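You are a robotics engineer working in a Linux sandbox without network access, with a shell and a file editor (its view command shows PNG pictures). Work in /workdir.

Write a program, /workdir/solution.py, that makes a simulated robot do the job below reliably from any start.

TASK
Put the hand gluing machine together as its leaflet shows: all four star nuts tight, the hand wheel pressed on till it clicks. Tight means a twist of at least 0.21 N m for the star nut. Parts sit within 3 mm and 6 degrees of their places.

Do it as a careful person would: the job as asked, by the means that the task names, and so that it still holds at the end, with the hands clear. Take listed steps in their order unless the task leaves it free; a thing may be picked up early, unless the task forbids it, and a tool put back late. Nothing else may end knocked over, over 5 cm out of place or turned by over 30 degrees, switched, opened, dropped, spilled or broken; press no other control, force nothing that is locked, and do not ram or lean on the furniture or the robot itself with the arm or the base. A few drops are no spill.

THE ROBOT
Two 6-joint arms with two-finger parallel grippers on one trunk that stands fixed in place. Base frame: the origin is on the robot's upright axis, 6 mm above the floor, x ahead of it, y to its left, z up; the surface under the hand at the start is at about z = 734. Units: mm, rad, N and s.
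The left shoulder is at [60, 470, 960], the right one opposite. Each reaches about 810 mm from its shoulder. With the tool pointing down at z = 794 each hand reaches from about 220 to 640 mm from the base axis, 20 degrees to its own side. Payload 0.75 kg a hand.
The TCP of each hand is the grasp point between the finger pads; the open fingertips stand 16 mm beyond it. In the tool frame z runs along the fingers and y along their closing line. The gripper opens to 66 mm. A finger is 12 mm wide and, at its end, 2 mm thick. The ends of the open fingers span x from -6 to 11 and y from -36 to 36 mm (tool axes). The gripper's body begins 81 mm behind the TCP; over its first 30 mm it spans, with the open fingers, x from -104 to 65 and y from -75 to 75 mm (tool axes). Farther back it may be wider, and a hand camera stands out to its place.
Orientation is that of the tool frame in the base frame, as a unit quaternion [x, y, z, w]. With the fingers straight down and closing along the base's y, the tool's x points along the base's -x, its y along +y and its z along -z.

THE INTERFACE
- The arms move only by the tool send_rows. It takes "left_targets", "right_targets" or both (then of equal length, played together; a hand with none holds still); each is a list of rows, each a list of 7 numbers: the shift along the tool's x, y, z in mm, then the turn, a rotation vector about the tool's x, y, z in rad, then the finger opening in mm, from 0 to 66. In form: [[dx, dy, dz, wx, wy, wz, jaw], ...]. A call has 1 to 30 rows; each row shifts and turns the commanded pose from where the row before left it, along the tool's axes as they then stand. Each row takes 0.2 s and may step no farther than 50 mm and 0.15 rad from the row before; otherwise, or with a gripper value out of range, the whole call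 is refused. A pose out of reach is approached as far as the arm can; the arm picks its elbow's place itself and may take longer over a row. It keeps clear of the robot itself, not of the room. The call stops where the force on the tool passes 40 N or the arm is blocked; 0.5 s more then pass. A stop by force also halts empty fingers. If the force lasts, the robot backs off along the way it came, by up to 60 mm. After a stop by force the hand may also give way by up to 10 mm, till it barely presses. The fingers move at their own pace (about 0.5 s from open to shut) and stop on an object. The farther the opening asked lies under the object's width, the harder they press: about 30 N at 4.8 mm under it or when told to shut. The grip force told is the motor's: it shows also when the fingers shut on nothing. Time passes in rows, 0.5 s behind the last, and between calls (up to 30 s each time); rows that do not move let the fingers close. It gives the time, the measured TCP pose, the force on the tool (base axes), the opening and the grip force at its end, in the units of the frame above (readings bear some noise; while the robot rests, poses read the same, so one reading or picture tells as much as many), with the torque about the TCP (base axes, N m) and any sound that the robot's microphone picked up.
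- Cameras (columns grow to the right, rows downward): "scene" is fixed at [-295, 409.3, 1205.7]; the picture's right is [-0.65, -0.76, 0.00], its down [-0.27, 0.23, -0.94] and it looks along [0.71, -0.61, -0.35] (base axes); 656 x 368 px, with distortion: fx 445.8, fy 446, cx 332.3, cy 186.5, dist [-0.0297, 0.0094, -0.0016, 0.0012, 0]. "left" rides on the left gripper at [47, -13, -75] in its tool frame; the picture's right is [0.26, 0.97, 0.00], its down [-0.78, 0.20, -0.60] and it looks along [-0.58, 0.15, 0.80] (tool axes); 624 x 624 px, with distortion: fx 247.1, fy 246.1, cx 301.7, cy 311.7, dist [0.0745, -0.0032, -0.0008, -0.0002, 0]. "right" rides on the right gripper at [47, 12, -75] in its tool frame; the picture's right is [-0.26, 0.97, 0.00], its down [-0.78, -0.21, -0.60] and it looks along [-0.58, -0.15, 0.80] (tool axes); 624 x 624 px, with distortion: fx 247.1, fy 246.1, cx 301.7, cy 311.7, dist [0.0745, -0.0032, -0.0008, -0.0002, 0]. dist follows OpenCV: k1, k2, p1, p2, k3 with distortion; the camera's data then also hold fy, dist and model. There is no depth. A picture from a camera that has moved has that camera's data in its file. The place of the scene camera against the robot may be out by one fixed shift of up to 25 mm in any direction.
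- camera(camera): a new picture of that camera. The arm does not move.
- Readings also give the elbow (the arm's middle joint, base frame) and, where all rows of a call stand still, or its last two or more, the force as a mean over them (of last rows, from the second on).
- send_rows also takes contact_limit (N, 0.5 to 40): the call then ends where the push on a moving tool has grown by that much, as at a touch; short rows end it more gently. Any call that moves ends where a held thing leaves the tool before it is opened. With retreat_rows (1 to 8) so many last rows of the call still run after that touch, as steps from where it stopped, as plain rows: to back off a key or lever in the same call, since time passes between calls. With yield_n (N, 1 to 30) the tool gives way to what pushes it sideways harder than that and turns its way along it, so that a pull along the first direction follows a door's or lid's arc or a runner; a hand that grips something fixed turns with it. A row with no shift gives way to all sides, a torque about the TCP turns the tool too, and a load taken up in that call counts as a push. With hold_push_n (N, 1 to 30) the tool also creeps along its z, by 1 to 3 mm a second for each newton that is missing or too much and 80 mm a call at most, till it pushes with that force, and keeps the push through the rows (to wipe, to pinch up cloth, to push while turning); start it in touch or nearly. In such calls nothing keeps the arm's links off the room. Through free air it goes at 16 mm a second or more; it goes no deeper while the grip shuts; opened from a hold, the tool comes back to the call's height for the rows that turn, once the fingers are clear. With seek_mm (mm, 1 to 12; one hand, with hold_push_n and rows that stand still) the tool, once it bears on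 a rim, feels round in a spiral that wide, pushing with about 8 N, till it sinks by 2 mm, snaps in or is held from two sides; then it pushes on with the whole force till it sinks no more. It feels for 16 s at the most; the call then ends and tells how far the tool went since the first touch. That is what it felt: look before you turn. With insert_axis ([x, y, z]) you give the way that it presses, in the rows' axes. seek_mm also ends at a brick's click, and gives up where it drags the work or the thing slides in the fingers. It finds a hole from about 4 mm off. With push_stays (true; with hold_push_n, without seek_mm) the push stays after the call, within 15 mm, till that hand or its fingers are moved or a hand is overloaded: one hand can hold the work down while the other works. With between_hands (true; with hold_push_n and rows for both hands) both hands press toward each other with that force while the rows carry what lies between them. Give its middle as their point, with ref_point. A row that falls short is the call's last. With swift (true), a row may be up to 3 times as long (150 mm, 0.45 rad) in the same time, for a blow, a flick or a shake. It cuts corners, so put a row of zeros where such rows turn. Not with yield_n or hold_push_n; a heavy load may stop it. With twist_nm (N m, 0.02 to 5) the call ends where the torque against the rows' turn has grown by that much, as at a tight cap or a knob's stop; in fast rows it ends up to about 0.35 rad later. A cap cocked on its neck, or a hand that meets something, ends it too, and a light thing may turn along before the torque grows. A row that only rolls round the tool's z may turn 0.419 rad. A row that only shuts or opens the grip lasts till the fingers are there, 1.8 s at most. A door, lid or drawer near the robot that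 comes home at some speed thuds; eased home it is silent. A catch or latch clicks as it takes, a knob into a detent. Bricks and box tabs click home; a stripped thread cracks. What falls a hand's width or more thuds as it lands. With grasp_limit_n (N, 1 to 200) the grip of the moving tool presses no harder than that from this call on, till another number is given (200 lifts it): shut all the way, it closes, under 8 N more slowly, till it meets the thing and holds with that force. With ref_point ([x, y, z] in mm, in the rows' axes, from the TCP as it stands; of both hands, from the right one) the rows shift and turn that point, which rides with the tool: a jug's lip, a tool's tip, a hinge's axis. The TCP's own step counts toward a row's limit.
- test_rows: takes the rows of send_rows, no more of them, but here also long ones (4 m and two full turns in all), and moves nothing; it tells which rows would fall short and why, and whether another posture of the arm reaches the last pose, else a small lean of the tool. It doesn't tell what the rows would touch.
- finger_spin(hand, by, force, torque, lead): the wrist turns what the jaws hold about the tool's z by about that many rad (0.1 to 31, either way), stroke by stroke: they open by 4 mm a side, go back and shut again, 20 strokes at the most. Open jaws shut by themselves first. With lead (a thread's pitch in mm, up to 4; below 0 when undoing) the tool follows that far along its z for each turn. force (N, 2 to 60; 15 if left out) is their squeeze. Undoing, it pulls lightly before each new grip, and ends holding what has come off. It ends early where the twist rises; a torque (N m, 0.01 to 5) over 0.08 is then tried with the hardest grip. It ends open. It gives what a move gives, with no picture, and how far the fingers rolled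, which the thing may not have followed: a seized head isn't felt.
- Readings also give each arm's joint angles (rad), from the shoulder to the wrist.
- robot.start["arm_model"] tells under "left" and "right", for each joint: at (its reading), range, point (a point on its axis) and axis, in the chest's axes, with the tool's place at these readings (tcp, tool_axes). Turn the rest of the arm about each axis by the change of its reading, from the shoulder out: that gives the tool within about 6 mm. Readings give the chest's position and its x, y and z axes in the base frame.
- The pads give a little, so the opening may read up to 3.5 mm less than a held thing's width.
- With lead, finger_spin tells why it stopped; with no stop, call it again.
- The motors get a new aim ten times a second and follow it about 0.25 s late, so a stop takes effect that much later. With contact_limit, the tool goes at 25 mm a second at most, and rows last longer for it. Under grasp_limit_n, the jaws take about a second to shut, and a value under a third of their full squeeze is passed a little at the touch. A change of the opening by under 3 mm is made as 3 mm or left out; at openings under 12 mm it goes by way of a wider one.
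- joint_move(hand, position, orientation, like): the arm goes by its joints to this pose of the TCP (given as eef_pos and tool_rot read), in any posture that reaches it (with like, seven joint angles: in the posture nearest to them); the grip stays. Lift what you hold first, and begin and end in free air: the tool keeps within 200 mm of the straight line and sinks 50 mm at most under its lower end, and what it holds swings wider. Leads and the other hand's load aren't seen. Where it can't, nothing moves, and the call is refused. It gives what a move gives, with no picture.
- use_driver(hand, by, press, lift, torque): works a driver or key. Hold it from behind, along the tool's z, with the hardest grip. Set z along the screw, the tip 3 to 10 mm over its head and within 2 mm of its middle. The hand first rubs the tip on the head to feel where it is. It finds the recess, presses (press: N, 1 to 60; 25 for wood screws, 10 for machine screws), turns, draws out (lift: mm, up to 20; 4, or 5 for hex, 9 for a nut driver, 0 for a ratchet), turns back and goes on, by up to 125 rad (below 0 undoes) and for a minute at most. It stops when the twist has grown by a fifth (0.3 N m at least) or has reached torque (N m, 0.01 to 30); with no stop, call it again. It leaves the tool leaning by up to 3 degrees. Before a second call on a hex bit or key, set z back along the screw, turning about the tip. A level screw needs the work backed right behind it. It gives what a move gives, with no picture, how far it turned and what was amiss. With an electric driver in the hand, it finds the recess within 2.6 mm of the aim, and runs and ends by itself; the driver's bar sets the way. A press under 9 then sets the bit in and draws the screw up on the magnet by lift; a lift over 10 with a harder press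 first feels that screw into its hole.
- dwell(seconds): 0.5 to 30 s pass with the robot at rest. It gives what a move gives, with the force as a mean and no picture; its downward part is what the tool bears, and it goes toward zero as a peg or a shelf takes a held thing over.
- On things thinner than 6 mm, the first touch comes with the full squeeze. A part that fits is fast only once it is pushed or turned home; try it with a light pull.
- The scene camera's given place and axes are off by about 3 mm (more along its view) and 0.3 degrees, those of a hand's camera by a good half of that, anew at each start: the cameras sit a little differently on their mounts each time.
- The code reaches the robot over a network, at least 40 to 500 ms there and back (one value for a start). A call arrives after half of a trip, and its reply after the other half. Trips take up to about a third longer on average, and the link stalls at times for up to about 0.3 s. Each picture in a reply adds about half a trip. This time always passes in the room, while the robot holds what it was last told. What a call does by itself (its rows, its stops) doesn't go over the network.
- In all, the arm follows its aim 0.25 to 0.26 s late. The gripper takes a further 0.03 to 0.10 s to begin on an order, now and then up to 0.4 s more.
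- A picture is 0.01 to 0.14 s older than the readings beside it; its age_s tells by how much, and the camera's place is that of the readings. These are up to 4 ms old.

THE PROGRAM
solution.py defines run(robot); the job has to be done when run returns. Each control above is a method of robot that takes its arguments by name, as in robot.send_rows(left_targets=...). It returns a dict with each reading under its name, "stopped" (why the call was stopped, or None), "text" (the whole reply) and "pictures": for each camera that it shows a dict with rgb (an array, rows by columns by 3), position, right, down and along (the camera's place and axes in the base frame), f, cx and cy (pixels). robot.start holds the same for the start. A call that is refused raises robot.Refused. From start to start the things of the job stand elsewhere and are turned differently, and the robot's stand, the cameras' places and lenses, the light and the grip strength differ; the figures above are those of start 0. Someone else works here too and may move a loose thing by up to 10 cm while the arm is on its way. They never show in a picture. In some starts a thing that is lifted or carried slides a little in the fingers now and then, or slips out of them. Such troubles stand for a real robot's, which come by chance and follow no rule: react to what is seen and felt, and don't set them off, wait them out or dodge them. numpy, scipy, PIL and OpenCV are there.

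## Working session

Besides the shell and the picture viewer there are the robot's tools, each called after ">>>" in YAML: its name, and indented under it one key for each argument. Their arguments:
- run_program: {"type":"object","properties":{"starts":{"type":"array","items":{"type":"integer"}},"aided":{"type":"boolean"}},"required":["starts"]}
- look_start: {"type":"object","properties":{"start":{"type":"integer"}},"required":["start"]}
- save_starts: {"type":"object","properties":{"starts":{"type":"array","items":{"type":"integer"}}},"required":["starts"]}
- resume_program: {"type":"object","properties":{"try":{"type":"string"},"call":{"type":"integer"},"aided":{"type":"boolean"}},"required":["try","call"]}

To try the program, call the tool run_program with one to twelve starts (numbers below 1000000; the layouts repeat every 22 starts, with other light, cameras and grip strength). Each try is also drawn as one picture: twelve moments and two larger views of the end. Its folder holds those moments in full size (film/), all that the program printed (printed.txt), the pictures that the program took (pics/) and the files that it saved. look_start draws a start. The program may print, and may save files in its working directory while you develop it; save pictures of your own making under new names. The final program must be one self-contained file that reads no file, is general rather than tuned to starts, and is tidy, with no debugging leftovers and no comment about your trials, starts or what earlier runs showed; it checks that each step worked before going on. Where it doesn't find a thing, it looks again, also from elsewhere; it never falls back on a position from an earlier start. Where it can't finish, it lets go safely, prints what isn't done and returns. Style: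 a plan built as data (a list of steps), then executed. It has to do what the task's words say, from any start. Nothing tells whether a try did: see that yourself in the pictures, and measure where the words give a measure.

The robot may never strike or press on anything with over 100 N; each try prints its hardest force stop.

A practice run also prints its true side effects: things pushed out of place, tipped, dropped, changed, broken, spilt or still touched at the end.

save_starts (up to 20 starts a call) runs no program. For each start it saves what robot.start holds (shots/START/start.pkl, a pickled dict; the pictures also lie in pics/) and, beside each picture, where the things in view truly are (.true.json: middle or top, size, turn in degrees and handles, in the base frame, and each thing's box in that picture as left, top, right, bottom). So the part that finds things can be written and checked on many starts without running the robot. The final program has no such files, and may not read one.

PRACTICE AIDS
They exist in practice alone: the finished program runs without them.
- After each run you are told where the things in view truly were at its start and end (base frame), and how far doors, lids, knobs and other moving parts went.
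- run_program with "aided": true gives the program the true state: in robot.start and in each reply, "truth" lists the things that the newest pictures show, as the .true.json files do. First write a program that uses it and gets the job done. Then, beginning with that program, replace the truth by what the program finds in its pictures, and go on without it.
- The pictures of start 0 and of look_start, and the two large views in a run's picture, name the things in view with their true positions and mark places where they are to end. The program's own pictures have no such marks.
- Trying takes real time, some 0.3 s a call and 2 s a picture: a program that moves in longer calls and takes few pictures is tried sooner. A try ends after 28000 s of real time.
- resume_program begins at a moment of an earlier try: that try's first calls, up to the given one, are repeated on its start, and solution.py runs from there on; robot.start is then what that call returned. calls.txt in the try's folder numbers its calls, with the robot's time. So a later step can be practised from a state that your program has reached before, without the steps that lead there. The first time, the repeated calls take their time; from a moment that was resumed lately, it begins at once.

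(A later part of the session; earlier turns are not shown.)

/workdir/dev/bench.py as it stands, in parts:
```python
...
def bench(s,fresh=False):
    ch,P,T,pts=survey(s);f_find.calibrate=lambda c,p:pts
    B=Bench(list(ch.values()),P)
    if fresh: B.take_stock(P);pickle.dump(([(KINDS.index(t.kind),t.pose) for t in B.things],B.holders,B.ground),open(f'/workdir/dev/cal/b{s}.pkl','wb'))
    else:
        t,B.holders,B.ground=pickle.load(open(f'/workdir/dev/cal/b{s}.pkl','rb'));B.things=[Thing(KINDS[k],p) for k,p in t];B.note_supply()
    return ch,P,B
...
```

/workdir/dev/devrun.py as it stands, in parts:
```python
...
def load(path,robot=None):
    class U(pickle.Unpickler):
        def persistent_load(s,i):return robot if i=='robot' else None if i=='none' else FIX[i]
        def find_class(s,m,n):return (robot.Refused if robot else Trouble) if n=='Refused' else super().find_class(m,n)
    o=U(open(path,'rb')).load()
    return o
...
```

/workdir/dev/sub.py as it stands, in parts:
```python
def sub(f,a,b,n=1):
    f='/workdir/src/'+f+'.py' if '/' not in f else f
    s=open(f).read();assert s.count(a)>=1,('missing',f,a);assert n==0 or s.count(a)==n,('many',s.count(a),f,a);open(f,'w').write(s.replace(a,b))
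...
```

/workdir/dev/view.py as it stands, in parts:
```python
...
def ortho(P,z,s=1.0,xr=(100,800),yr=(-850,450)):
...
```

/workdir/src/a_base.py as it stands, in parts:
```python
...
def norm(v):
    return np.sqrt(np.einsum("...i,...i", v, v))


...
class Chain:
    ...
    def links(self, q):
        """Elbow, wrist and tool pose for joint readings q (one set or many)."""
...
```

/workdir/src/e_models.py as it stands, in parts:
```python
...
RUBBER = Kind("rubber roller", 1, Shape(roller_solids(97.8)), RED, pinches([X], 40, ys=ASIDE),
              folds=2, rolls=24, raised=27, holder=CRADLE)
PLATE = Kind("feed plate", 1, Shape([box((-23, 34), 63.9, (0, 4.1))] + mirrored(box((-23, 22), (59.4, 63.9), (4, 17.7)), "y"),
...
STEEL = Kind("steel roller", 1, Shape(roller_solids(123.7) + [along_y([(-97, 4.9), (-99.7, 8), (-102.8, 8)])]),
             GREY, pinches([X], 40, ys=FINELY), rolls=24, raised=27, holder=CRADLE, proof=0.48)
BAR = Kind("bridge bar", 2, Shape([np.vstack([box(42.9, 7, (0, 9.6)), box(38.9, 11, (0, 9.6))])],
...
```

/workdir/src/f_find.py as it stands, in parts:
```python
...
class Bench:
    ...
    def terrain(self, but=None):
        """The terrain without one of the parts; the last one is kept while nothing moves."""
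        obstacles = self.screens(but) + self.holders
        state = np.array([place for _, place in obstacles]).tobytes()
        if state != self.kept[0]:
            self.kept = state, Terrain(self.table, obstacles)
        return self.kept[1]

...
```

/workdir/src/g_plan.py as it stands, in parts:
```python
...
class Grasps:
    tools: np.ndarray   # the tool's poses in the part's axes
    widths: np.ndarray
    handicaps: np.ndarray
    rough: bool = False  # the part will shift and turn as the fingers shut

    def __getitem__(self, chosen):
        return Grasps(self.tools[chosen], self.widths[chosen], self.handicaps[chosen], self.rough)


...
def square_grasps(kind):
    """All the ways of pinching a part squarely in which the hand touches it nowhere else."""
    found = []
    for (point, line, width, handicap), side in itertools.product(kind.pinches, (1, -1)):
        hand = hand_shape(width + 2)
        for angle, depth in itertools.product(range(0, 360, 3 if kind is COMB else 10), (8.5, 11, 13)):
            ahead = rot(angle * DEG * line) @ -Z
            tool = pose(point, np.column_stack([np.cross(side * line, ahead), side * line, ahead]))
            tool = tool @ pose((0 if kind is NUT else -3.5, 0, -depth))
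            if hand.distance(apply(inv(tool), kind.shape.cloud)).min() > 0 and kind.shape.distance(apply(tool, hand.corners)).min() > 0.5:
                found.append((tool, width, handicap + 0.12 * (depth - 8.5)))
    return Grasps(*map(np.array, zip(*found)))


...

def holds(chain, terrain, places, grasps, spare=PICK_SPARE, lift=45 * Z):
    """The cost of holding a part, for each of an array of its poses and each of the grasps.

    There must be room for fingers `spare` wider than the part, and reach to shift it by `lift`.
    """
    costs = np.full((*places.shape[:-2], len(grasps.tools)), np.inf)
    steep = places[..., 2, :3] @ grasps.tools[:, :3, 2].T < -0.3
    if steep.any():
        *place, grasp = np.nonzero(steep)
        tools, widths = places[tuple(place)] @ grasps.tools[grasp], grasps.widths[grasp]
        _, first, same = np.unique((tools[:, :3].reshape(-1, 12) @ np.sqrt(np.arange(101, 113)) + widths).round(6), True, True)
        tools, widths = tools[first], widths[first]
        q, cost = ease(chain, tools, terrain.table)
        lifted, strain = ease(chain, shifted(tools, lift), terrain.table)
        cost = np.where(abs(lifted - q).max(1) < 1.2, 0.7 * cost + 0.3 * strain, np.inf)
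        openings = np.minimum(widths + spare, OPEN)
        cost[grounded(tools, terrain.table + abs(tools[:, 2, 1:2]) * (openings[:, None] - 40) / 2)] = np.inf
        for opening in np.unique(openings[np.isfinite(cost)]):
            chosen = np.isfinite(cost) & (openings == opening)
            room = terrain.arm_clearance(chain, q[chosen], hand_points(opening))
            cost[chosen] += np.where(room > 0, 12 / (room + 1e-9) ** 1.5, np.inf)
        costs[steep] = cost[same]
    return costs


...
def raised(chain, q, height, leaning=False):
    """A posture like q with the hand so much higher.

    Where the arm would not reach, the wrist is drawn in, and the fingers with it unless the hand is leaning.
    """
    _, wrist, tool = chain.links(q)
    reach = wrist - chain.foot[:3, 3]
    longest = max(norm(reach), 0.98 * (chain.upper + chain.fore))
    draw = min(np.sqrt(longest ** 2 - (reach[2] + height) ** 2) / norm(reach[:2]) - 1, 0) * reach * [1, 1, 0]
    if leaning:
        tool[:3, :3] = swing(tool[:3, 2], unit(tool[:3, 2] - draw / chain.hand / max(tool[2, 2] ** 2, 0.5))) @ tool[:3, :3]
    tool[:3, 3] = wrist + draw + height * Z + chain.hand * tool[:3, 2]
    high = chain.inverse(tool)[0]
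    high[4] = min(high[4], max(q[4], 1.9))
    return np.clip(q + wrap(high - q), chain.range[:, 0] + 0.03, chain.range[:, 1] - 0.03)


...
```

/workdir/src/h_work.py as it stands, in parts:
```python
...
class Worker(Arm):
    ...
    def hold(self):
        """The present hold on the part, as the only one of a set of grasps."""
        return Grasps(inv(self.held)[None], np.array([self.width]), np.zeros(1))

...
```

```bash
cd /workdir/dev && OMP_NUM_THREADS=1 python t16.py "(1,)" v; cat t26.py; cat ../src/f_find.py | sed -n 1,340p
```

```text
   rough spr w 42.0 hc 9.3 line [ 0.9  0.3 -0.2] z [ 0.1 -0.8 -0.6] mid [ 8.  10.4 15.5] room [1.]
1 16s(4) blo:4l>3r rol:8rv6 blo:4l>1r pad:4l>3r spr:26l~>2r bar:2l>2r nut:2l/5l! com:11rv13
from bench import *
from i_job import *
out=[]
for s in eval(sys.argv[1]):
    ch,P,B=bench(s);print(s,[(k.name,k.count-len(B.loose(k))) for k in KINDS if len(B.loose(k))<k.count],[t.middle for t in B.loose(BAR)])
    o=ortho(P,B.table+8,1.0,(80,720),(-800,400))
    for t in B.things:
        for x,y,z in apply(t.pose,t.kind.shape.cloud):cv2.circle(o,(int(400-y),int(720-x)),0,(255,0,255))
    out.append(o)
mont(out,1,'/tmp/a.png')
from e_models import *
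# ---------------------------------------------------------------- finding things

CELL = 2.5
AREA = (80, -830), (780, 480)
ROUGH_TABLE = 738
LYING = np.array([10, 10, 1.5, 0.003, 0.003, 0.3])  # the slack in the pose of a thing that lies on the bench
FREE = np.array([6, 6, 6, 0.2, 0.2, 0.2])           # and of one that may lie anyhow
SCORE = operator.itemgetter(1)


def tints(rgb):
    """How much redder and how much bluer than green each pixel is."""
    tones = np.log(rgb.astype(np.float32) + 8)
    return tones[..., ::2] - tones[..., 1:2]


def grid(low, high, cell, z):
    x, y = np.meshgrid(np.arange(low[0], high[0], cell), np.arange(low[1], high[1], cell), indexing="ij")
    return np.dstack([x, y, np.full_like(x, z)])


def fill(image, cells, value):
    """Fills the convex hull of the cells (row, column)."""
    cv2.fillConvexPoly(image, cv2.convexHull((16 * cells[:, ::-1]).astype(np.int32)), value, shift=4)


def wood_tint(pictures, table):
    """The tint of the bench as one camera sees it."""
    seen = []
    for picture in pictures:
        pixels = picture.project(grid((260, -450), (580, 300), 8.0, table))
        seen.append(tints(sample(picture.rgb, pixels)[sample(free_view(picture, 6), pixels) > 0]))
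    seen = np.concatenate(seen)
    return np.median(seen[seen @ [1, -1] > 0.15], axis=0)


def colours(picture, wood):
    """Masks of the green, yellow, red and grey pixels."""
    rgb = cv2.GaussianBlur(picture.rgb, (0, 0), 0.7)
    u, v = np.moveaxis(tints(rgb) - wood, -1, 0)
    green = (u < -0.32) & (v > u)
    yellow = ~green & (v < -0.2) & (u < -0.6 * v)
    red = ~yellow & (u > 0.14)
    grey = ~(green | yellow | red) & ((v - u > 0.5 * (wood[0] - wood[1])) | (rgb[..., 0] < 65))
    return np.dstack([green, yellow, red, grey]).astype(np.uint8)


class PlanView:
    """Level slices through a part of the bench, telling for each cell what colour the pictures see there."""

    def __init__(self, pictures, woods, low, high, table, levels=(0, 8, 15, 25, 35, 46)):
        self.cells, self.levels = grid(low, high, CELL, table), np.array(levels)
        votes = np.zeros((len(self.levels), *self.cells.shape[:2], 4), np.float32)
        seen, self.looks = np.zeros((*votes.shape[:3], 1), np.float32), np.zeros(votes.shape[:3], np.uint8)
        for picture in pictures:
            masks, free = colours(picture, woods[picture.chain]), free_view(picture, 5)
            for k, level in enumerate(self.levels):
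                pixels = picture.project(self.cells + level * Z)
                sight = picture.eye - self.cells - level * Z
                weight = (sample(free, pixels) * 1e5 * sight[..., 2] / np.maximum(norm(sight), 200) ** 3)[..., None]
                votes[k] += sample(masks, pixels) * weight
                seen[k] += weight
                self.looks[k] += weight[..., 0] > 0
        bare = seen - votes.sum(-1, keepdims=True)
        self.bare = (bare / (seen + 0.3))[0, ..., 0] > 0.6
        self.shares = votes / (0.7 * (votes + bare) + 0.3 * seen + 0.05)
        wood = cv2.morphologyEx(self.bare.astype(np.uint8), cv2.MORPH_OPEN, np.ones((5, 5)))
        self.bench = cv2.morphologyEx(wood, cv2.MORPH_CLOSE, np.ones((90, 90)))

    def strike_out(self, corners):
        """Forgets the colours where a known thing stands."""
        mask = np.zeros(self.bare.shape, np.uint8)
        fill(mask, (corners - self.cells[0, 0])[:, :2] / CELL, 1)
        self.shares[:, mask > 0] = 0

    def match(self, solids, colour, rest):
        """For each cell, how well the solids' footprint there is filled with the colour, and nothing around it."""
        solids = [apply(rest, solid) for solid in solids]
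        corners = np.vstack(solids)
        half = int(abs(corners[:, :2]).max() / CELL) + 5
        inside = np.zeros((2 * half + 1, 2 * half + 1), np.float32)
        for solid in solids:
            fill(inside, solid[:, :2] / CELL + half, 1)
        around = cv2.dilate(inside, np.ones((7, 7))) - cv2.dilate(inside, np.ones((3, 3)))
        level = abs(self.levels - 0.8 * solids[0][:, 2].max() - 0.2 * solids[0][:, 2].min()).argmin()
        share = np.minimum(self.shares[level][..., colour].sum(-1), 1) ** 2
        return cv2.filter2D(share, -1, inside / inside.sum() - 1.6 * around / around.sum())

    def guesses(self, solids, colour, rests, apart):
        """Yields the likely places of a thing, best first, each as the poses `rests` there, best first."""
        matches = np.array([self.match(solids, colour, rest) for rest in rests], np.float16)
        best = matches.max(0) * (0.5 + 0.5 * self.bench)
        while best.max() > 0.1:
            i, j = np.unravel_index(best.argmax(), best.shape)
            self.last = best[i, j]  #DEV
            yield [shifted(rests[k], self.cells[i, j]) for k in np.argsort(-matches[:, i, j])]
            cv2.circle(best, (int(j), int(i)), int(apart / CELL), 0, -1)


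def scattered(shape, places, spread, axes, rng):
    """The poses, each shifted and turned about the shape's middle at random, with a spread along `axes`."""
    shifts, turns = rng.normal(0, spread.reshape(2, 1, 3), (2, len(places), 3)) @ axes[:3, :3].T
    result = places.copy()
    result[:, :3, :3] = rot(turns) @ places[:, :3, :3]
    result[:, :3, 3] += shifts + (places - result)[:, :3, :3] @ shape.middle
    return result


class Evidence:
    """What one picture says, roughly and quickly, about many poses of a part."""

    def __init__(self, kind, picture, wood):
        self.shape, self.picture = kind.shape, picture
        self.edges, self.colour = picture.edge_distances(), colours(picture, wood)[..., kind.colour].any(-1)
        self.free = np.pad(free_view(picture, 1)[1:-1, 1:-1], 1)

    def scores(self, places, blur):
        """From 0 to 1 for each pose: how well its edges, within about `blur` mm, and its colour show."""
        axes, picture = places[:, :3, :3], self.picture
        eyes = np.einsum("nij,ni->nj", axes, picture.eye - places[:, :3, 3]) - self.shape.middle
        points = self.shape.aspects[(eyes @ DIRECTIONS.T).argmax(1)]
        pixels = picture.project(points @ axes.transpose(0, 2, 1)[:, None] + places[:, None, None, :3, 3])
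        (x, _, u), (y, _, v) = np.clip(pixels + 0.5, 0, np.array(self.free.shape[::-1]) - 1).astype(int).transpose(3, 1, 0, 2)
        misses = self.edges[np.rint(heading(pixels[:, 1] - pixels[:, 0]) * 8 / np.pi).astype(int) % 8, y, x]
        hits = 1 / (1 + (misses / (0.5 + blur * picture.focal[0] / norm(eyes))[:, None]) ** 2)
        edges, colour = (((values * free).sum(1) + 3) / (free.sum(1) + 12)
                         for values, free in ((hits, self.free[y, x]), (self.colour[v, u], self.free[v, u])))
        return edges * (1 + colour) / 2


def best_views(pictures, point, screens, count=6):
    """The nearest pictures that show the point."""
    pictures = sorted(pictures, key=lambda picture: norm(picture.eye - point))
    return list(itertools.islice((p for p in pictures if in_sight(p, point[None], screens)[0]), count))


def leaflet_solid(points, frame):
    """The tent that the leaflet forms, from the spots on its sloping face behind the machine."""
    local = apply(inv(frame), points)
    local = local[(local[:, 0] > 80) & (norm(local[:, :2]) < 620) & (abs(local[:, 2] - 160) < 140)]
    face = local[:0]
    for a, b, c in np.random.default_rng(0).choice(local, (300, 3)):
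        normal = unit(np.cross(b - a, c - a))
        near = abs((local - a) @ normal) < 2
        if 0.3 < abs(normal[2]) < 0.7 and near.sum() > len(face):
            face = local[near]
    normal = np.linalg.svd(face - face.mean(0), full_matrices=False)[2][2]
    axes = pose(face.mean(0) * [1, 1, 0], heading(-normal * normal[2]) * Z)
    face, slope = apply(inv(axes), face), abs(normal[2]) / norm(normal[:2])
    sides = np.sort(face[:, 1])
    first = (np.searchsorted(sides, sides + LEAFLET_WIDTH) - np.arange(len(sides))).argmax()
    last = sides[sides < sides[first] + LEAFLET_WIDTH][-1]
    span, foot, depth = (last - LEAFLET_WIDTH - 8, sides[first] + LEAFLET_WIDTH + 8), -slope * face[:, 2].mean(), slope * LEAFLET_HEIGHT
    return apply(frame @ axes, stacked(((foot, foot + 2 * depth), span, 0), ((foot + depth,), span, LEAFLET_HEIGHT)))


@dataclass(eq=False)
class Thing:
    kind: Kind
    pose: np.ndarray
    fitted: bool = False
    clicked: bool = False

    @property
    def middle(self):
        return apply(self.pose, self.kind.shape.middle)


class Bench:
    """What is known of the workplace: the machine's frame, the parts, and what else stands in the way."""

    def __init__(self, chains, pictures):
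        points = calibrate(chains, pictures)
        self.woods = {chain: wood_tint([p for p in pictures if p.chain is chain], ROUGH_TABLE) for chain in chains}
        frame = self.find_frame(pictures)
        self.frame = pose(frame[:3, 3], heading(frame[:3, 0]) * Z)
        self.table = self.frame[2, 3]
        level = self.frame @ inv(frame)
        for chain in chains:
            chain.foot = level @ chain.foot
        for picture in pictures:
            picture.place()
        self.walls = [(Shape([solid], step=50), np.eye(4))
                      for solid in (leaflet_solid(apply(level, points), self.frame), PLATFORM)]
        self.things, self.missing, self.holders, self.ground = [], [], [], []
        self.kept = None, None

    def find_frame(self, pictures):
        view = PlanView(pictures, self.woods, (150, -650), (700, 350), ROUGH_TABLE)
        slack = np.array([10, 10, 10, 0.01, 0.01, 0.1])
        rests = [pose(turn=a * DEG * Z) for a in range(0, 180, 4)]
        for guess, *_ in itertools.islice(view.guesses(FRAME.solids[:1], GREEN, rests, 30), 4):
            views = best_views(pictures, guess[:3, 3] + 50 * Z, [], 10)
            place, _ = max((fit(FRAME, guess @ pose(turn=a * Z), views[:5], slack, reach=12) for a in (0, np.pi)), key=SCORE)
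            place, score = fit(FRAME, place, views, slack)
            if score > 0.5:
                return place
        raise Trouble("the machine's frame was not found")

    def screens(self, but=None):
        """Everything that can hide something, as shapes with their poses."""
        return [(FRAME, self.frame), *self.walls, *((t.kind.shape, t.pose) for t in self.things if t is not but)]

    def terrain(self, but=None):
        """The terrain without one of the parts; the last one is kept while nothing moves."""
        obstacles = self.screens(but) + self.holders
        state = np.array([place for _, place in obstacles]).tobytes()
        if state != self.kept[0]:
            self.kept = state, Terrain(self.table, obstacles)
        return self.kept[1]

    def bare_terrain(self, steps):
        """The terrain with no loose parts, as it is after these steps."""
        parts = [(step.kind.shape, self.seat(step)) for step in steps]
        return Terrain(self.table, [(FRAME, self.frame), *self.walls, *self.holders, *parts])

    def loose(self, kind=None):
        return [thing for thing in self.things if kind in (None, thing.kind) and not thing.fitted]

    def lose(self, thing, why):
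        """Notes that a part has to be looked for; returns the trouble to raise."""
        self.things.remove(thing)
        self.missing.append(thing)
        return Trouble(f"the {thing.kind.name} {why}")

    def seat(self, step):
        return self.frame @ pose(step.seat)

    def way(self, step):
        return self.frame[:3, :3] @ step.way

    def misfit(self, thing, step):
        """How a part is shifted and turned against a step's seat, in the frame's axes."""
        errors = difference(inv(self.seat(step)) @ thing.pose @ step.kind.turns, np.eye(4))
        return errors[norm(errors[:, 3:]).argmin()] * [1, 1, 1, 1, step.kind.rolls < 3, step.kind.folds < 3]

    def sits(self, thing, step, home):
        """Whether a part is in a step's seat; unless it is to be `home`, it may still have to be driven."""
        error, short = self.misfit(thing, step), step.caught if step.drive and not home else 0
        shift = error[:3] - np.clip(error[:3] @ step.way, 0, short) * np.array(step.way)
        return (abs(shift) < [2.6, step.play, 2.6]).all() and norm(error[3:]) < (5 + short / 2) * DEG

    def on_machine(self, thing):
        local = apply(inv(self.frame), thing.middle)
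        return (abs(local) < FRAME.high + [0, 20 * (local[2] > 45), 50]).all()

    def sightings(self, kind, view, pictures, rest):
        """Yields likely poses, with their scores, of parts of a kind that are not yet known and lie as in `rest`."""
        shape = kind.shape
        rest = shifted(rest, -apply(rest, shape.middle) * [1, 1, 0])
        rests = [pose(turn=a * DEG * Z) @ rest for a in range(0, 180, 10 if shape.radius > 40 else 20)]
        for shown, place in self.screens():
            view.strike_out(apply(place, shown.corners))
        beside = [[t.pose @ pose(x * X)] for t in self.loose() for x in (72, -72) if kind.holder is t.kind.holder is CRADLE]
        for guesses in itertools.chain(beside, view.guesses(shape.solids, kind.colour, rests, min(shape.radius, 35))):
            middle, screens = apply(guesses[0], shape.middle), self.screens()
            views = best_views(pictures, middle, screens)
            guesses = guesses[:1 if shape.radius > 40 else 3]
            if kind.folds == 1 or abs(rest[2, 2]) < 0.99:
                body = apply(guesses[0], shape.solids[0].mean(0)) if kind is STEEL else middle
                guesses += [pose(body, np.pi * Z) @ shifted(guess, -body) for guess in guesses]
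            place, _ = max((fit(shape, guess, views, LYING, screens=screens, reach=7) for guess in guesses), key=SCORE)
            place, score = fit(shape, place, views, LYING, screens=screens)
            log("guess", kind.name, apply(place, shape.middle), place[2, :3], "%.2f" % score)  #DEV
            yield place, score * all(norm(apply(place, shape.middle) - other.middle) > 15 for other in self.things)

    def take_stock(self, pictures):
        """Finds the parts as they are supplied."""
        view = PlanView(pictures, self.woods, *AREA, self.table)
        for kind in KINDS:
            sightings = itertools.islice(self.sightings(kind, view, pictures, pose(kind.raised * Z)), 14)
            for place in itertools.islice((place for place, score in sightings if score > kind.proof), kind.count):
                self.things.append(Thing(kind, place))
        self.note_supply()

    def note_supply(self):
        """Notes the parts' holders and the ground that they stand on.  The two rollers share one cradle."""
        self.ground, self.holders = [thing.middle[:2] for thing in self.things], []
        for thing in filter(lambda thing: thing.kind.holder, self.things):
            held = [t.pose[:3, 3] for t in self.things if t is thing or t.kind.holder is thing.kind.holder is CRADLE]
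            self.holders.append((Shape(thing.kind.holder, step=50), pose(np.mean(held, 0), thing.pose[:3, :3])))

    def likeliest(self, kind, pictures, places, freedom=1.0, axes=np.eye(4)):
        """Lets the best of many poses of a part climb to where the pictures show it; returns a few that differ."""
        def scores(poses, blur):
            new = (norm((poses[:, :3, :3] @ shape.middle + poses[:, :3, 3])[:, None] - known) > 12).all(1)
            return new * np.concatenate([np.mean([e.scores(some, blur) for e in evidence], 0)
                                         for some in np.array_split(poses, len(poses) // 500 + 1)])

        shape, rng = kind.shape, np.random.default_rng(0)
        known = np.reshape([thing.middle for thing in self.things], (-1, 3))
        evidence = [Evidence(kind, picture, self.woods[picture.chain]) for picture in pictures]
        blurs = np.geomspace(2.5 + shape.radius / 16, 0.6, 20)
        best = scores(places, blurs[0])
        for blur, count in zip(blurs, np.geomspace(500, 40, len(blurs)).astype(int)):
            places, spread = places[np.argsort(-best)[:count]], 0.7 * blur * freedom * np.repeat([1, 1.4 / shape.radius], 3)
            tries = np.array([places] + [scattered(shape, places, spread, axes, rng) for _ in range(7)])
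            values = scores(tries.reshape(-1, 4, 4), blur).reshape(len(tries), -1)
            places, best = tries[values.argmax(0), np.arange(len(places))], values.max(0)
        found = []
        self.ev = best.max()  #DEV
        for place in places[np.argsort(-best)[:(best > max(0.3, 0.8 * best.max())).sum()]]:
            if all(abs((place @ kind.turns - other) * [15, 15, 15, 1]).max((1, 2)).min() > 3 for other in found):
                found.append(place)
        return found[:10]

    def has_room(self, shape, place):
        """Whether a shape can be at a pose without cutting into the bench or anything on it."""
        inner = apply(place, np.vstack([(solid + solid.mean(0)) / 2 for solid in shape.solids]))
        outer = apply(place, shape.edges[:, 0])
        return outer[:, 2].min() > self.table - 4 and not any(
            (other.distance(apply(inv(at), inner)) < 0).mean() > 0.25 or other.distance(apply(inv(at), outer)).min() < -3
            for other, at in [(FRAME, self.frame), *((thing.kind.shape, thing.pose) for thing in self.things)])

    def find_again(self, thing, pictures, spot, rng):
        """Looks round a spot for a part, however it may lie; returns its likeliest pose with a score."""
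        kind, shape, screens, terrain = thing.kind, thing.kind.shape, self.screens(), self.terrain()
        view = PlanView(pictures, self.woods, spot - 190, spot + 190, self.table, np.arange(4, 190, 8))
        points = (view.cells + view.levels[:, None, None, None] * Z).reshape(-1, 3)
        odds = np.minimum(view.shares[..., kind.colour].sum(-1), 1) ** 4
        resting = (terrain.rise(points, 2) > 0) & (terrain.rise(points, 1) < min(1.5 * shape.radius, 45))
        blur = np.array([0, 1, 1]) * shape.radius / CELL
        odds = gaussian_filter(odds * (view.looks > 2) * resting.reshape(odds.shape), blur / 3 + 0.8) * (1 - gaussian_filter(odds, blur))
        odds = odds.astype(float).ravel().clip(1e-6) ** 3
        places = rng.choice(kind.rests, 24000)
        places[:, :3, :3] = rot(np.outer(rng.uniform(0, 2 * np.pi, len(places)), Z)) @ places[:, :3, :3]
        places[::2, :3, :3] = rot(rng.normal(0, 0.35, (len(places) // 2, 3))) @ places[::2, :3, :3]
        places[:, :3, 3] = rng.choice(points, len(places), p=odds / odds.sum()) - places[:, :3, :3] @ shape.middle
        places[::8] = scattered(shape, np.array([thing.pose] * len(places[::8])), FREE, np.eye(4), rng)
        guesses = [guess for guess in [thing.pose, *self.likeliest(kind, pictures, places)] if self.has_room(shape, guess)]
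        if not guesses:
            return thing.pose, 0.0
        place, _ = best_fit(shape, guesses, pictures, FREE, screens=screens)
        body = shape.solids[0].mean(0)
        flips = [place @ pose(body, np.pi * axis) @ pose(-body) for axis in np.eye(4, 3)]
        place, score = best_fit(shape, flips, pictures, FREE, screens=screens)
        return place, score * self.has_room(shape, place)
```

```bash
cd /workdir/dev && cat bench.py && cat > t27.py <<'E'
# plan view with terrain
from bench import *
from i_job import *
s=int(sys.argv[1]);x0,x1,y0,y1=map(int,sys.argv[2:6])
ch,P,B=bench(s)
o=ortho(P,B.table+8,0.5,(x0,x1),(y0,y1))
T=B.terrain();h=T.maps[0][x0:x1,y0+900:y1+900][::-1,::-1]
h=cv2.resize(cv2.applyColorMap(h,cv2.COLORMAP_TURBO),o.shape[1::-1],interpolation=0)
cv2.imwrite('/tmp/a.png',np.hstack([o,h]))
print(B.walls[0][0].corners)
E
rm -f /tmp/a.png; OMP_NUM_THREADS=1 python t27.py 1 420 760 -100 250
```

```text
from surv import *
from view import *
import f_find,pickle
from f_find import *
cv2.setNumThreads(1)
def bench(s,fresh=False):
    ch,P,T,pts=survey(s);f_find.calibrate=lambda c,p:pts
    B=Bench(list(ch.values()),P)
    if fresh: B.take_stock(P);pickle.dump(([(KINDS.index(t.kind),t.pose) for t in B.things],B.holders,B.ground),open(f'/workdir/dev/cal/b{s}.pkl','wb'))
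    else:
        t,B.holders,B.ground=pickle.load(open(f'/workdir/dev/cal/b{s}.pkl','rb'));B.things=[Thing(KINDS[k],p) for k,p in t];B.note_supply()
    return ch,P,B
if __name__=='__main__':
    for s in eval(sys.argv[1]):
        L=[];f_find.log=lambda *a:L.append(a);t=time.time();ch,P,B=bench(s,True)
        print(s,'%.0fs'%(time.time()-t),[k.name for k in KINDS if B.missing(k)],' '.join(k.name.split()[-1][:3]+':'+','.join(l[3][2:] for l in L if l[1]==k.name) for k in KINDS),'steel yaw %d'%next((heading(t.pose[:3,0])/DEG for t in B.things if t.kind is STEEL),999))
[[ 735.9 -134.1  741.4]
 [ 645.8  310.8  741.4]
 [1050.7  -70.3  741.4]
 [ 960.5  374.6  741.4]
 [ 893.3 -102.2 1016.4]
 [ 803.1  342.7 1016.4]]
```

View /tmp/a.png

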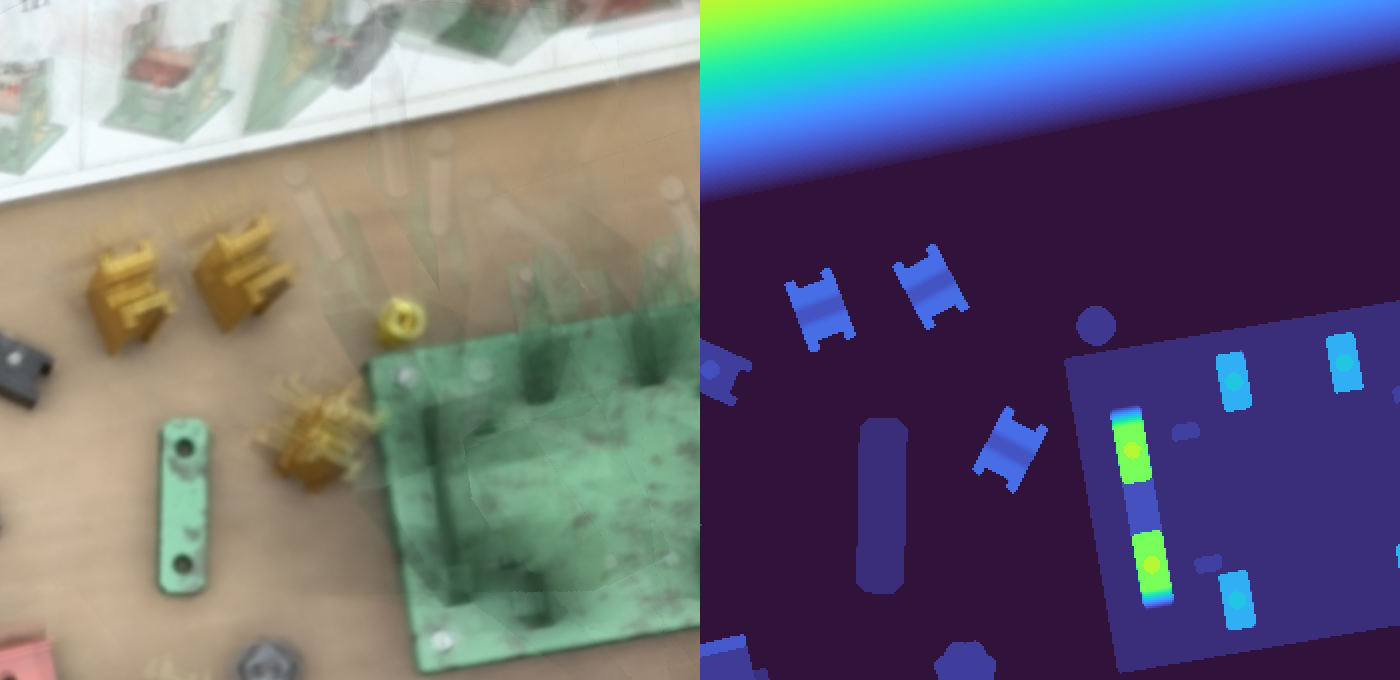

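```bash
cd /workdir/dev && sed -n 1,95p ../src/e_models.py; cat sub.py
```

```text
from d_calib import *
# ---------------------------------------------------------------- the machine and its parts
# In each model x runs from the machine's front to its back, y along the rollers and z up.

def frame_shape():
    def pin(x, y):
        return turned([(71, 3.9), (81, 3.9), (84, 2.5)], x, y, 12)

    post = stacked(((13.5, 50.1), (77.05, 90.85), 9.6), ((13.5, 40.6), (77.05, 90.85), 138.1),
                   ((17.2, 40.6), (78.95, 88.95), 142.2))
    fourfold = [post, turned([(141, 3.7), (165.3, 3.7), (166.3, 2.9)], 29, 84, 12), box((30.6, 36.7), (50.2, 62), (9, 19))]
    twofold = [box(14, (77.05, 90.85), (9, 25.8)), box((-67.5, -40.6), (38.4, 51.4), (9, 72.1)), pin(-54, 45),
               box((40.5, 67.6), (21.6, 34.4), (9, 72.1)), pin(54, 28)]
    return Shape([box(79, 109, (0, 10.6))] + [s for solid in fourfold for s in mirrored(solid, "xy")]
                 + [s for solid in twofold for s in mirrored(solid, "y")], step=3.0)


def block_shape():
    def horn(x, y):
        return stacked(((3.5, x), y, 28.3), ((6.4, x), y, 31.4), ((6.4, x), y, 38.2), ((7.9, x), y, 41))

    flange = (7.65, 11.4)
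    return Shape([box(12.9, 8.1, (0.5, 28.4))] + mirrored(box(17.7, flange, (0.5, 28.4)), "y")
                 + mirrored(horn(17.7, flange), "xy") + mirrored(horn(12.9, 8.1), "x"))


def roller_solids(end):
    return [along_y([(-63.7, 20), (63.7, 20)]), along_y([(-72, 4.9), (-69.3, 8), (69.3, 8), (72, 4.9)]),
            along_y([(-end, 3.9), (1.5 - end, 4.9), (97.8, 4.9)])]


def comb_shape():
    teeth = [np.vstack([box((-34,), (y - 1.3, y + 1.3), (0, 3.8)), box((-23.1,), (y - 4, y + 4), (0, 3.8))])
             for y in np.arange(-60, 61, 8)]
    return Shape([box((-23.2, 23), 64, (0, 3.8)), box((8.5, 19.6), 15.6, (1, 17.7))] + teeth,
                 [(np.array([0, y, 3.8]), Z, 4.3) for y in (-28, 28)])


@dataclass(eq=False)
class Kind:
    """A sort of part: its looks, its symmetry, how it is supplied and where it can be pinched."""

    name: str
    count: int
    shape: Shape
    colour: list
    pinches: list       # each a point between the pads, the closing line, the width there and a handicap
    folds: int = 1      # it fits in this many ways round its z
    rolls: int = 1      # and in this many round its y
    raised: float = 0   # height of its origin over the bench, as supplied
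    holder: tuple = ()  # the solids of what it is supplied on
    proof: float = 0.5  # the score of a fit that proves it is there
    grip: float = FULL_GRIP

    def turns(self):
        """The turns after which it fits just as well."""
        pivot = self.shape.middle * Z
        return np.array([pose(pivot, 2 * np.pi * k / self.folds * Z) @ pose(turn=2 * np.pi * n / self.rolls * Y) @ pose(-pivot)
                         for k in range(self.folds) for n in range(self.rolls)])

    def rests(self):
        """The different poses in which it lies firmly on a level top, the most upright one first."""
        faces = ConvexHull(self.shape.corners).equations
        centre = np.average([s.mean(0) for s in self.shape.solids], 0, [ConvexHull(s).volume for s in self.shape.solids])
        heights, found = -(faces[:, :3] @ centre + faces[:, 3]), []
        for face, height in zip(faces, heights):
            rest = pose(-face[3] * Z, swing(-face[:3], Z))
            plumbs = centre + height * (face[:3] + 0.12 * np.vstack([rest[:2, :3], -rest[:2, :3]]))
            firm = (plumbs @ faces[:, :3].T + faces[:, 3]).max() < 0.01
            if firm and all((self.turns[:, :3, :3] @ rest[2, :3] @ other[2, :3]).max() < 0.99 for other in found):
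                found.append(rest)
        return sorted(found, key=lambda rest: -self.uprightness(rest))

    def uprightness(self, place):
        return (place @ self.turns)[:, 2, 2].max()


def pinches(axes, width, xs=(0,), ys=(0,), zs=(0,), handicap=0.0):
    """Pinches on a grid of points; the farther from the first of them, the less they are liked."""
    points = np.array(list(itertools.product(xs, ys, zs)), float)
    return [(point, axis, width, handicap + 0.04 * norm(point - points[0])) for axis in axes for point in points]


GREEN, YELLOW, RED, GREY = [0], [1], [2], [3]
ASIDE, FINELY = (sorted(range(-30, 31, step), key=abs) for step in (10, 5))
CRADLE = (*mirrored(box(62, (76, 92), (-27, 4)), "y"), box(11, 78, (-27, -20)))
BATTENS = (box(30, 45, (-12, 0)),)
PLATFORM = box((-150, 180), 610, (772, 835))
LEAFLET_WIDTH, LEAFLET_HEIGHT = 420, 275

FRAME = frame_shape()
TROUGH = Kind("trough", 1, Shape(mirrored(box((27.4, 29.8), 69.7, (0, 35.7)), "x")
                                 + mirrored(box(29.8, (67.3, 69.7), (0, 35.7)), "y") + [box(29, 69, (0, 2))]),
def sub(f,a,b,n=1):
    f='/workdir/src/'+f+'.py' if '/' not in f else f
    s=open(f).read();assert s.count(a)>=1,('missing',f,a);assert n==0 or s.count(a)==n,('many',s.count(a),f,a);open(f,'w').write(s.replace(a,b))
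def cut(f,a,b,new):
    f='/workdir/src/'+f+'.py';s=open(f).read();assert s.count(a)==1,(a,s.count(a));i=s.index(a);j=s.index(b,i+1) if b else len(s);open(f,'w').write(s[:i]+new+s[j:])
```

```bash
cd /workdir/dev && cat > /tmp/e.py <<'E'
from sub import *
sub('e_models','''    grip: float = FULL_GRIP
''','''    grip: float = FULL_GRIP
    weight: float = 0
''')
sub('e_models','holder=CRADLE, proof=0.48)','holder=CRADLE, proof=0.48, weight=5)')
sub('e_models','raised=27, holder=CRADLE)','raised=27, holder=CRADLE, weight=2.5)')
sub('g_plan','''    rough: bool = False  # the part will shift and turn as the fingers shut
''','''    rough: bool = False  # the part will shift and turn as the fingers shut
    weight: float = 0
''')
sub('g_plan','self.handicaps[chosen], self.rough)','self.handicaps[chosen], self.rough, self.weight)')
sub('g_plan','return Grasps(*map(np.array, zip(*found)))','return Grasps(*map(np.array, zip(*found)), weight=kind.weight)')
sub('g_plan','''def holds(chain''','''def overload(chain, q, weight):
    """For each posture, a cost that grows quickly where the shoulder can hardly lift the arm with a load."""
    elbow, wrist, tools = chain.links(q)
    reaches = norm((np.array([elbow, wrist, tools[:, :3, 3]]) - chain.shoulder)[..., :2])
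    return 12 * np.maximum([12, 17.6, 4 + weight] @ reaches / 1000 - 18.2, 0) ** 2


def holds(chain''')
sub('g_plan','0.7 * cost + 0.3 * strain, np.inf)','0.7 * cost + 0.3 * strain + overload(chain, q, grasps.weight), np.inf)')
sub('g_plan','np.sqrt(longest ** 2 - (reach[2] + height) ** 2)','np.sqrt(max(longest ** 2 - (reach[2] + height) ** 2, 1))')
sub('h_work','np.array([self.width]), np.zeros(1))','np.array([self.width]), np.zeros(1), weight=self.load.kind.weight)')
E
PYTHONPATH=. python /tmp/e.py; OMP_NUM_THREADS=1 python t16.py "(1,12,13,14,15)" v & OMP_NUM_THREADS=1 python t16.py "(16,17,19,20,21)" v; wait
```

```text
   rough spr w 42.0 hc 9.3 line [ 0.9  0.3 -0.2] z [ 0.1 -0.8 -0.6] mid [ 8.  10.4 15.5] room [1.]
1 18s(4) blo:4l>3r rol:8r>5rv6 blo:4l>1r pad:4l>3r spr:26l~>2r bar:2l>2r nut:2l/5l! com:11rv13
   rough bar w 48.0 hc 9.5 line [-0.7 -0.8  0. ] z [ 0.4 -0.3 -0.9] mid [ 2.7 -2.6 14.5] room [20.]
16 19s(4) tro:10r>3r blo:5r spr:3l>1r bar:5r bar:13l~>2r
   rough bar w 39.0 hc 10.9 line [-0.7  0.7  0. ] z [-0.2 -0.3 -0.9] mid [22.4 16.4 22.1] room [20.]
17 13s(4) pad:5r pad:5r bar:14l~>2r
12 14s(5) blo:5l blo:2l>2r blo:3l>2r blo:3l>1r pad:4l>3r bar:2l>2r nut:1r/5l! nut:2l>1r/1r pla:5r
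19 13s(4) blo:4r>1r blo:4r>1r pad:5l>3r bar:2l>2r bar:2l>2r nut:1l>1r/1r whe:2r>1r/4r
   rough pad w 30.0 hc 7.5 line [-0.1  1.   0. ] z [ 0.5  0.  -0.9] mid [  9.4 -10.   22.2] room [1.]
   rough nut w 30.0 hc 6.9 line [-0.4  0.9 -0. ] z [-0.6 -0.3 -0.7] mid [-0.7 -0.3 17.2] room [3.]
13 16s(5) blo:2l>2r rol:9rv6 blo:4l>2r blo:3l>1r pad:25r~>3r spr:2l>1r bar:6l>2r nut:2l/6l! nut:12l~>1r/1r com:9r>8rv10 pla:5l
20 9s(3) pad:5r pad:5r bar:4l>2r
14 11s(4) blo:3r>1r bar:4l>2r whe:3r>1r/4r
   rough bar w 48.0 hc 11.8 line [0.8 0.5 0. ] z [ 0.3 -0.4 -0.9] mid [-9.2 16.8 22.3] room [13.]
21 12s(4) rol:5r bar:7l>2r bar:17r~>2r
   rough blo w 30.0 hc 5.5 line [ 0.2 -1.  -0. ] z [ 0.7  0.2 -0.7] mid [-1.5  1.  16.8] room [20.]
   rough pad w 60.0 hc 6.7 line [1.  0.2 0. ] z [ 0.  -0.1 -1. ] mid [ 4.1 10.  12.5] room [5.]
15 14s(4) blo:6r blo:10r~>1r pad:5r>3r pad:11r~>3r bar:4l>2r bar:4l>2r
```

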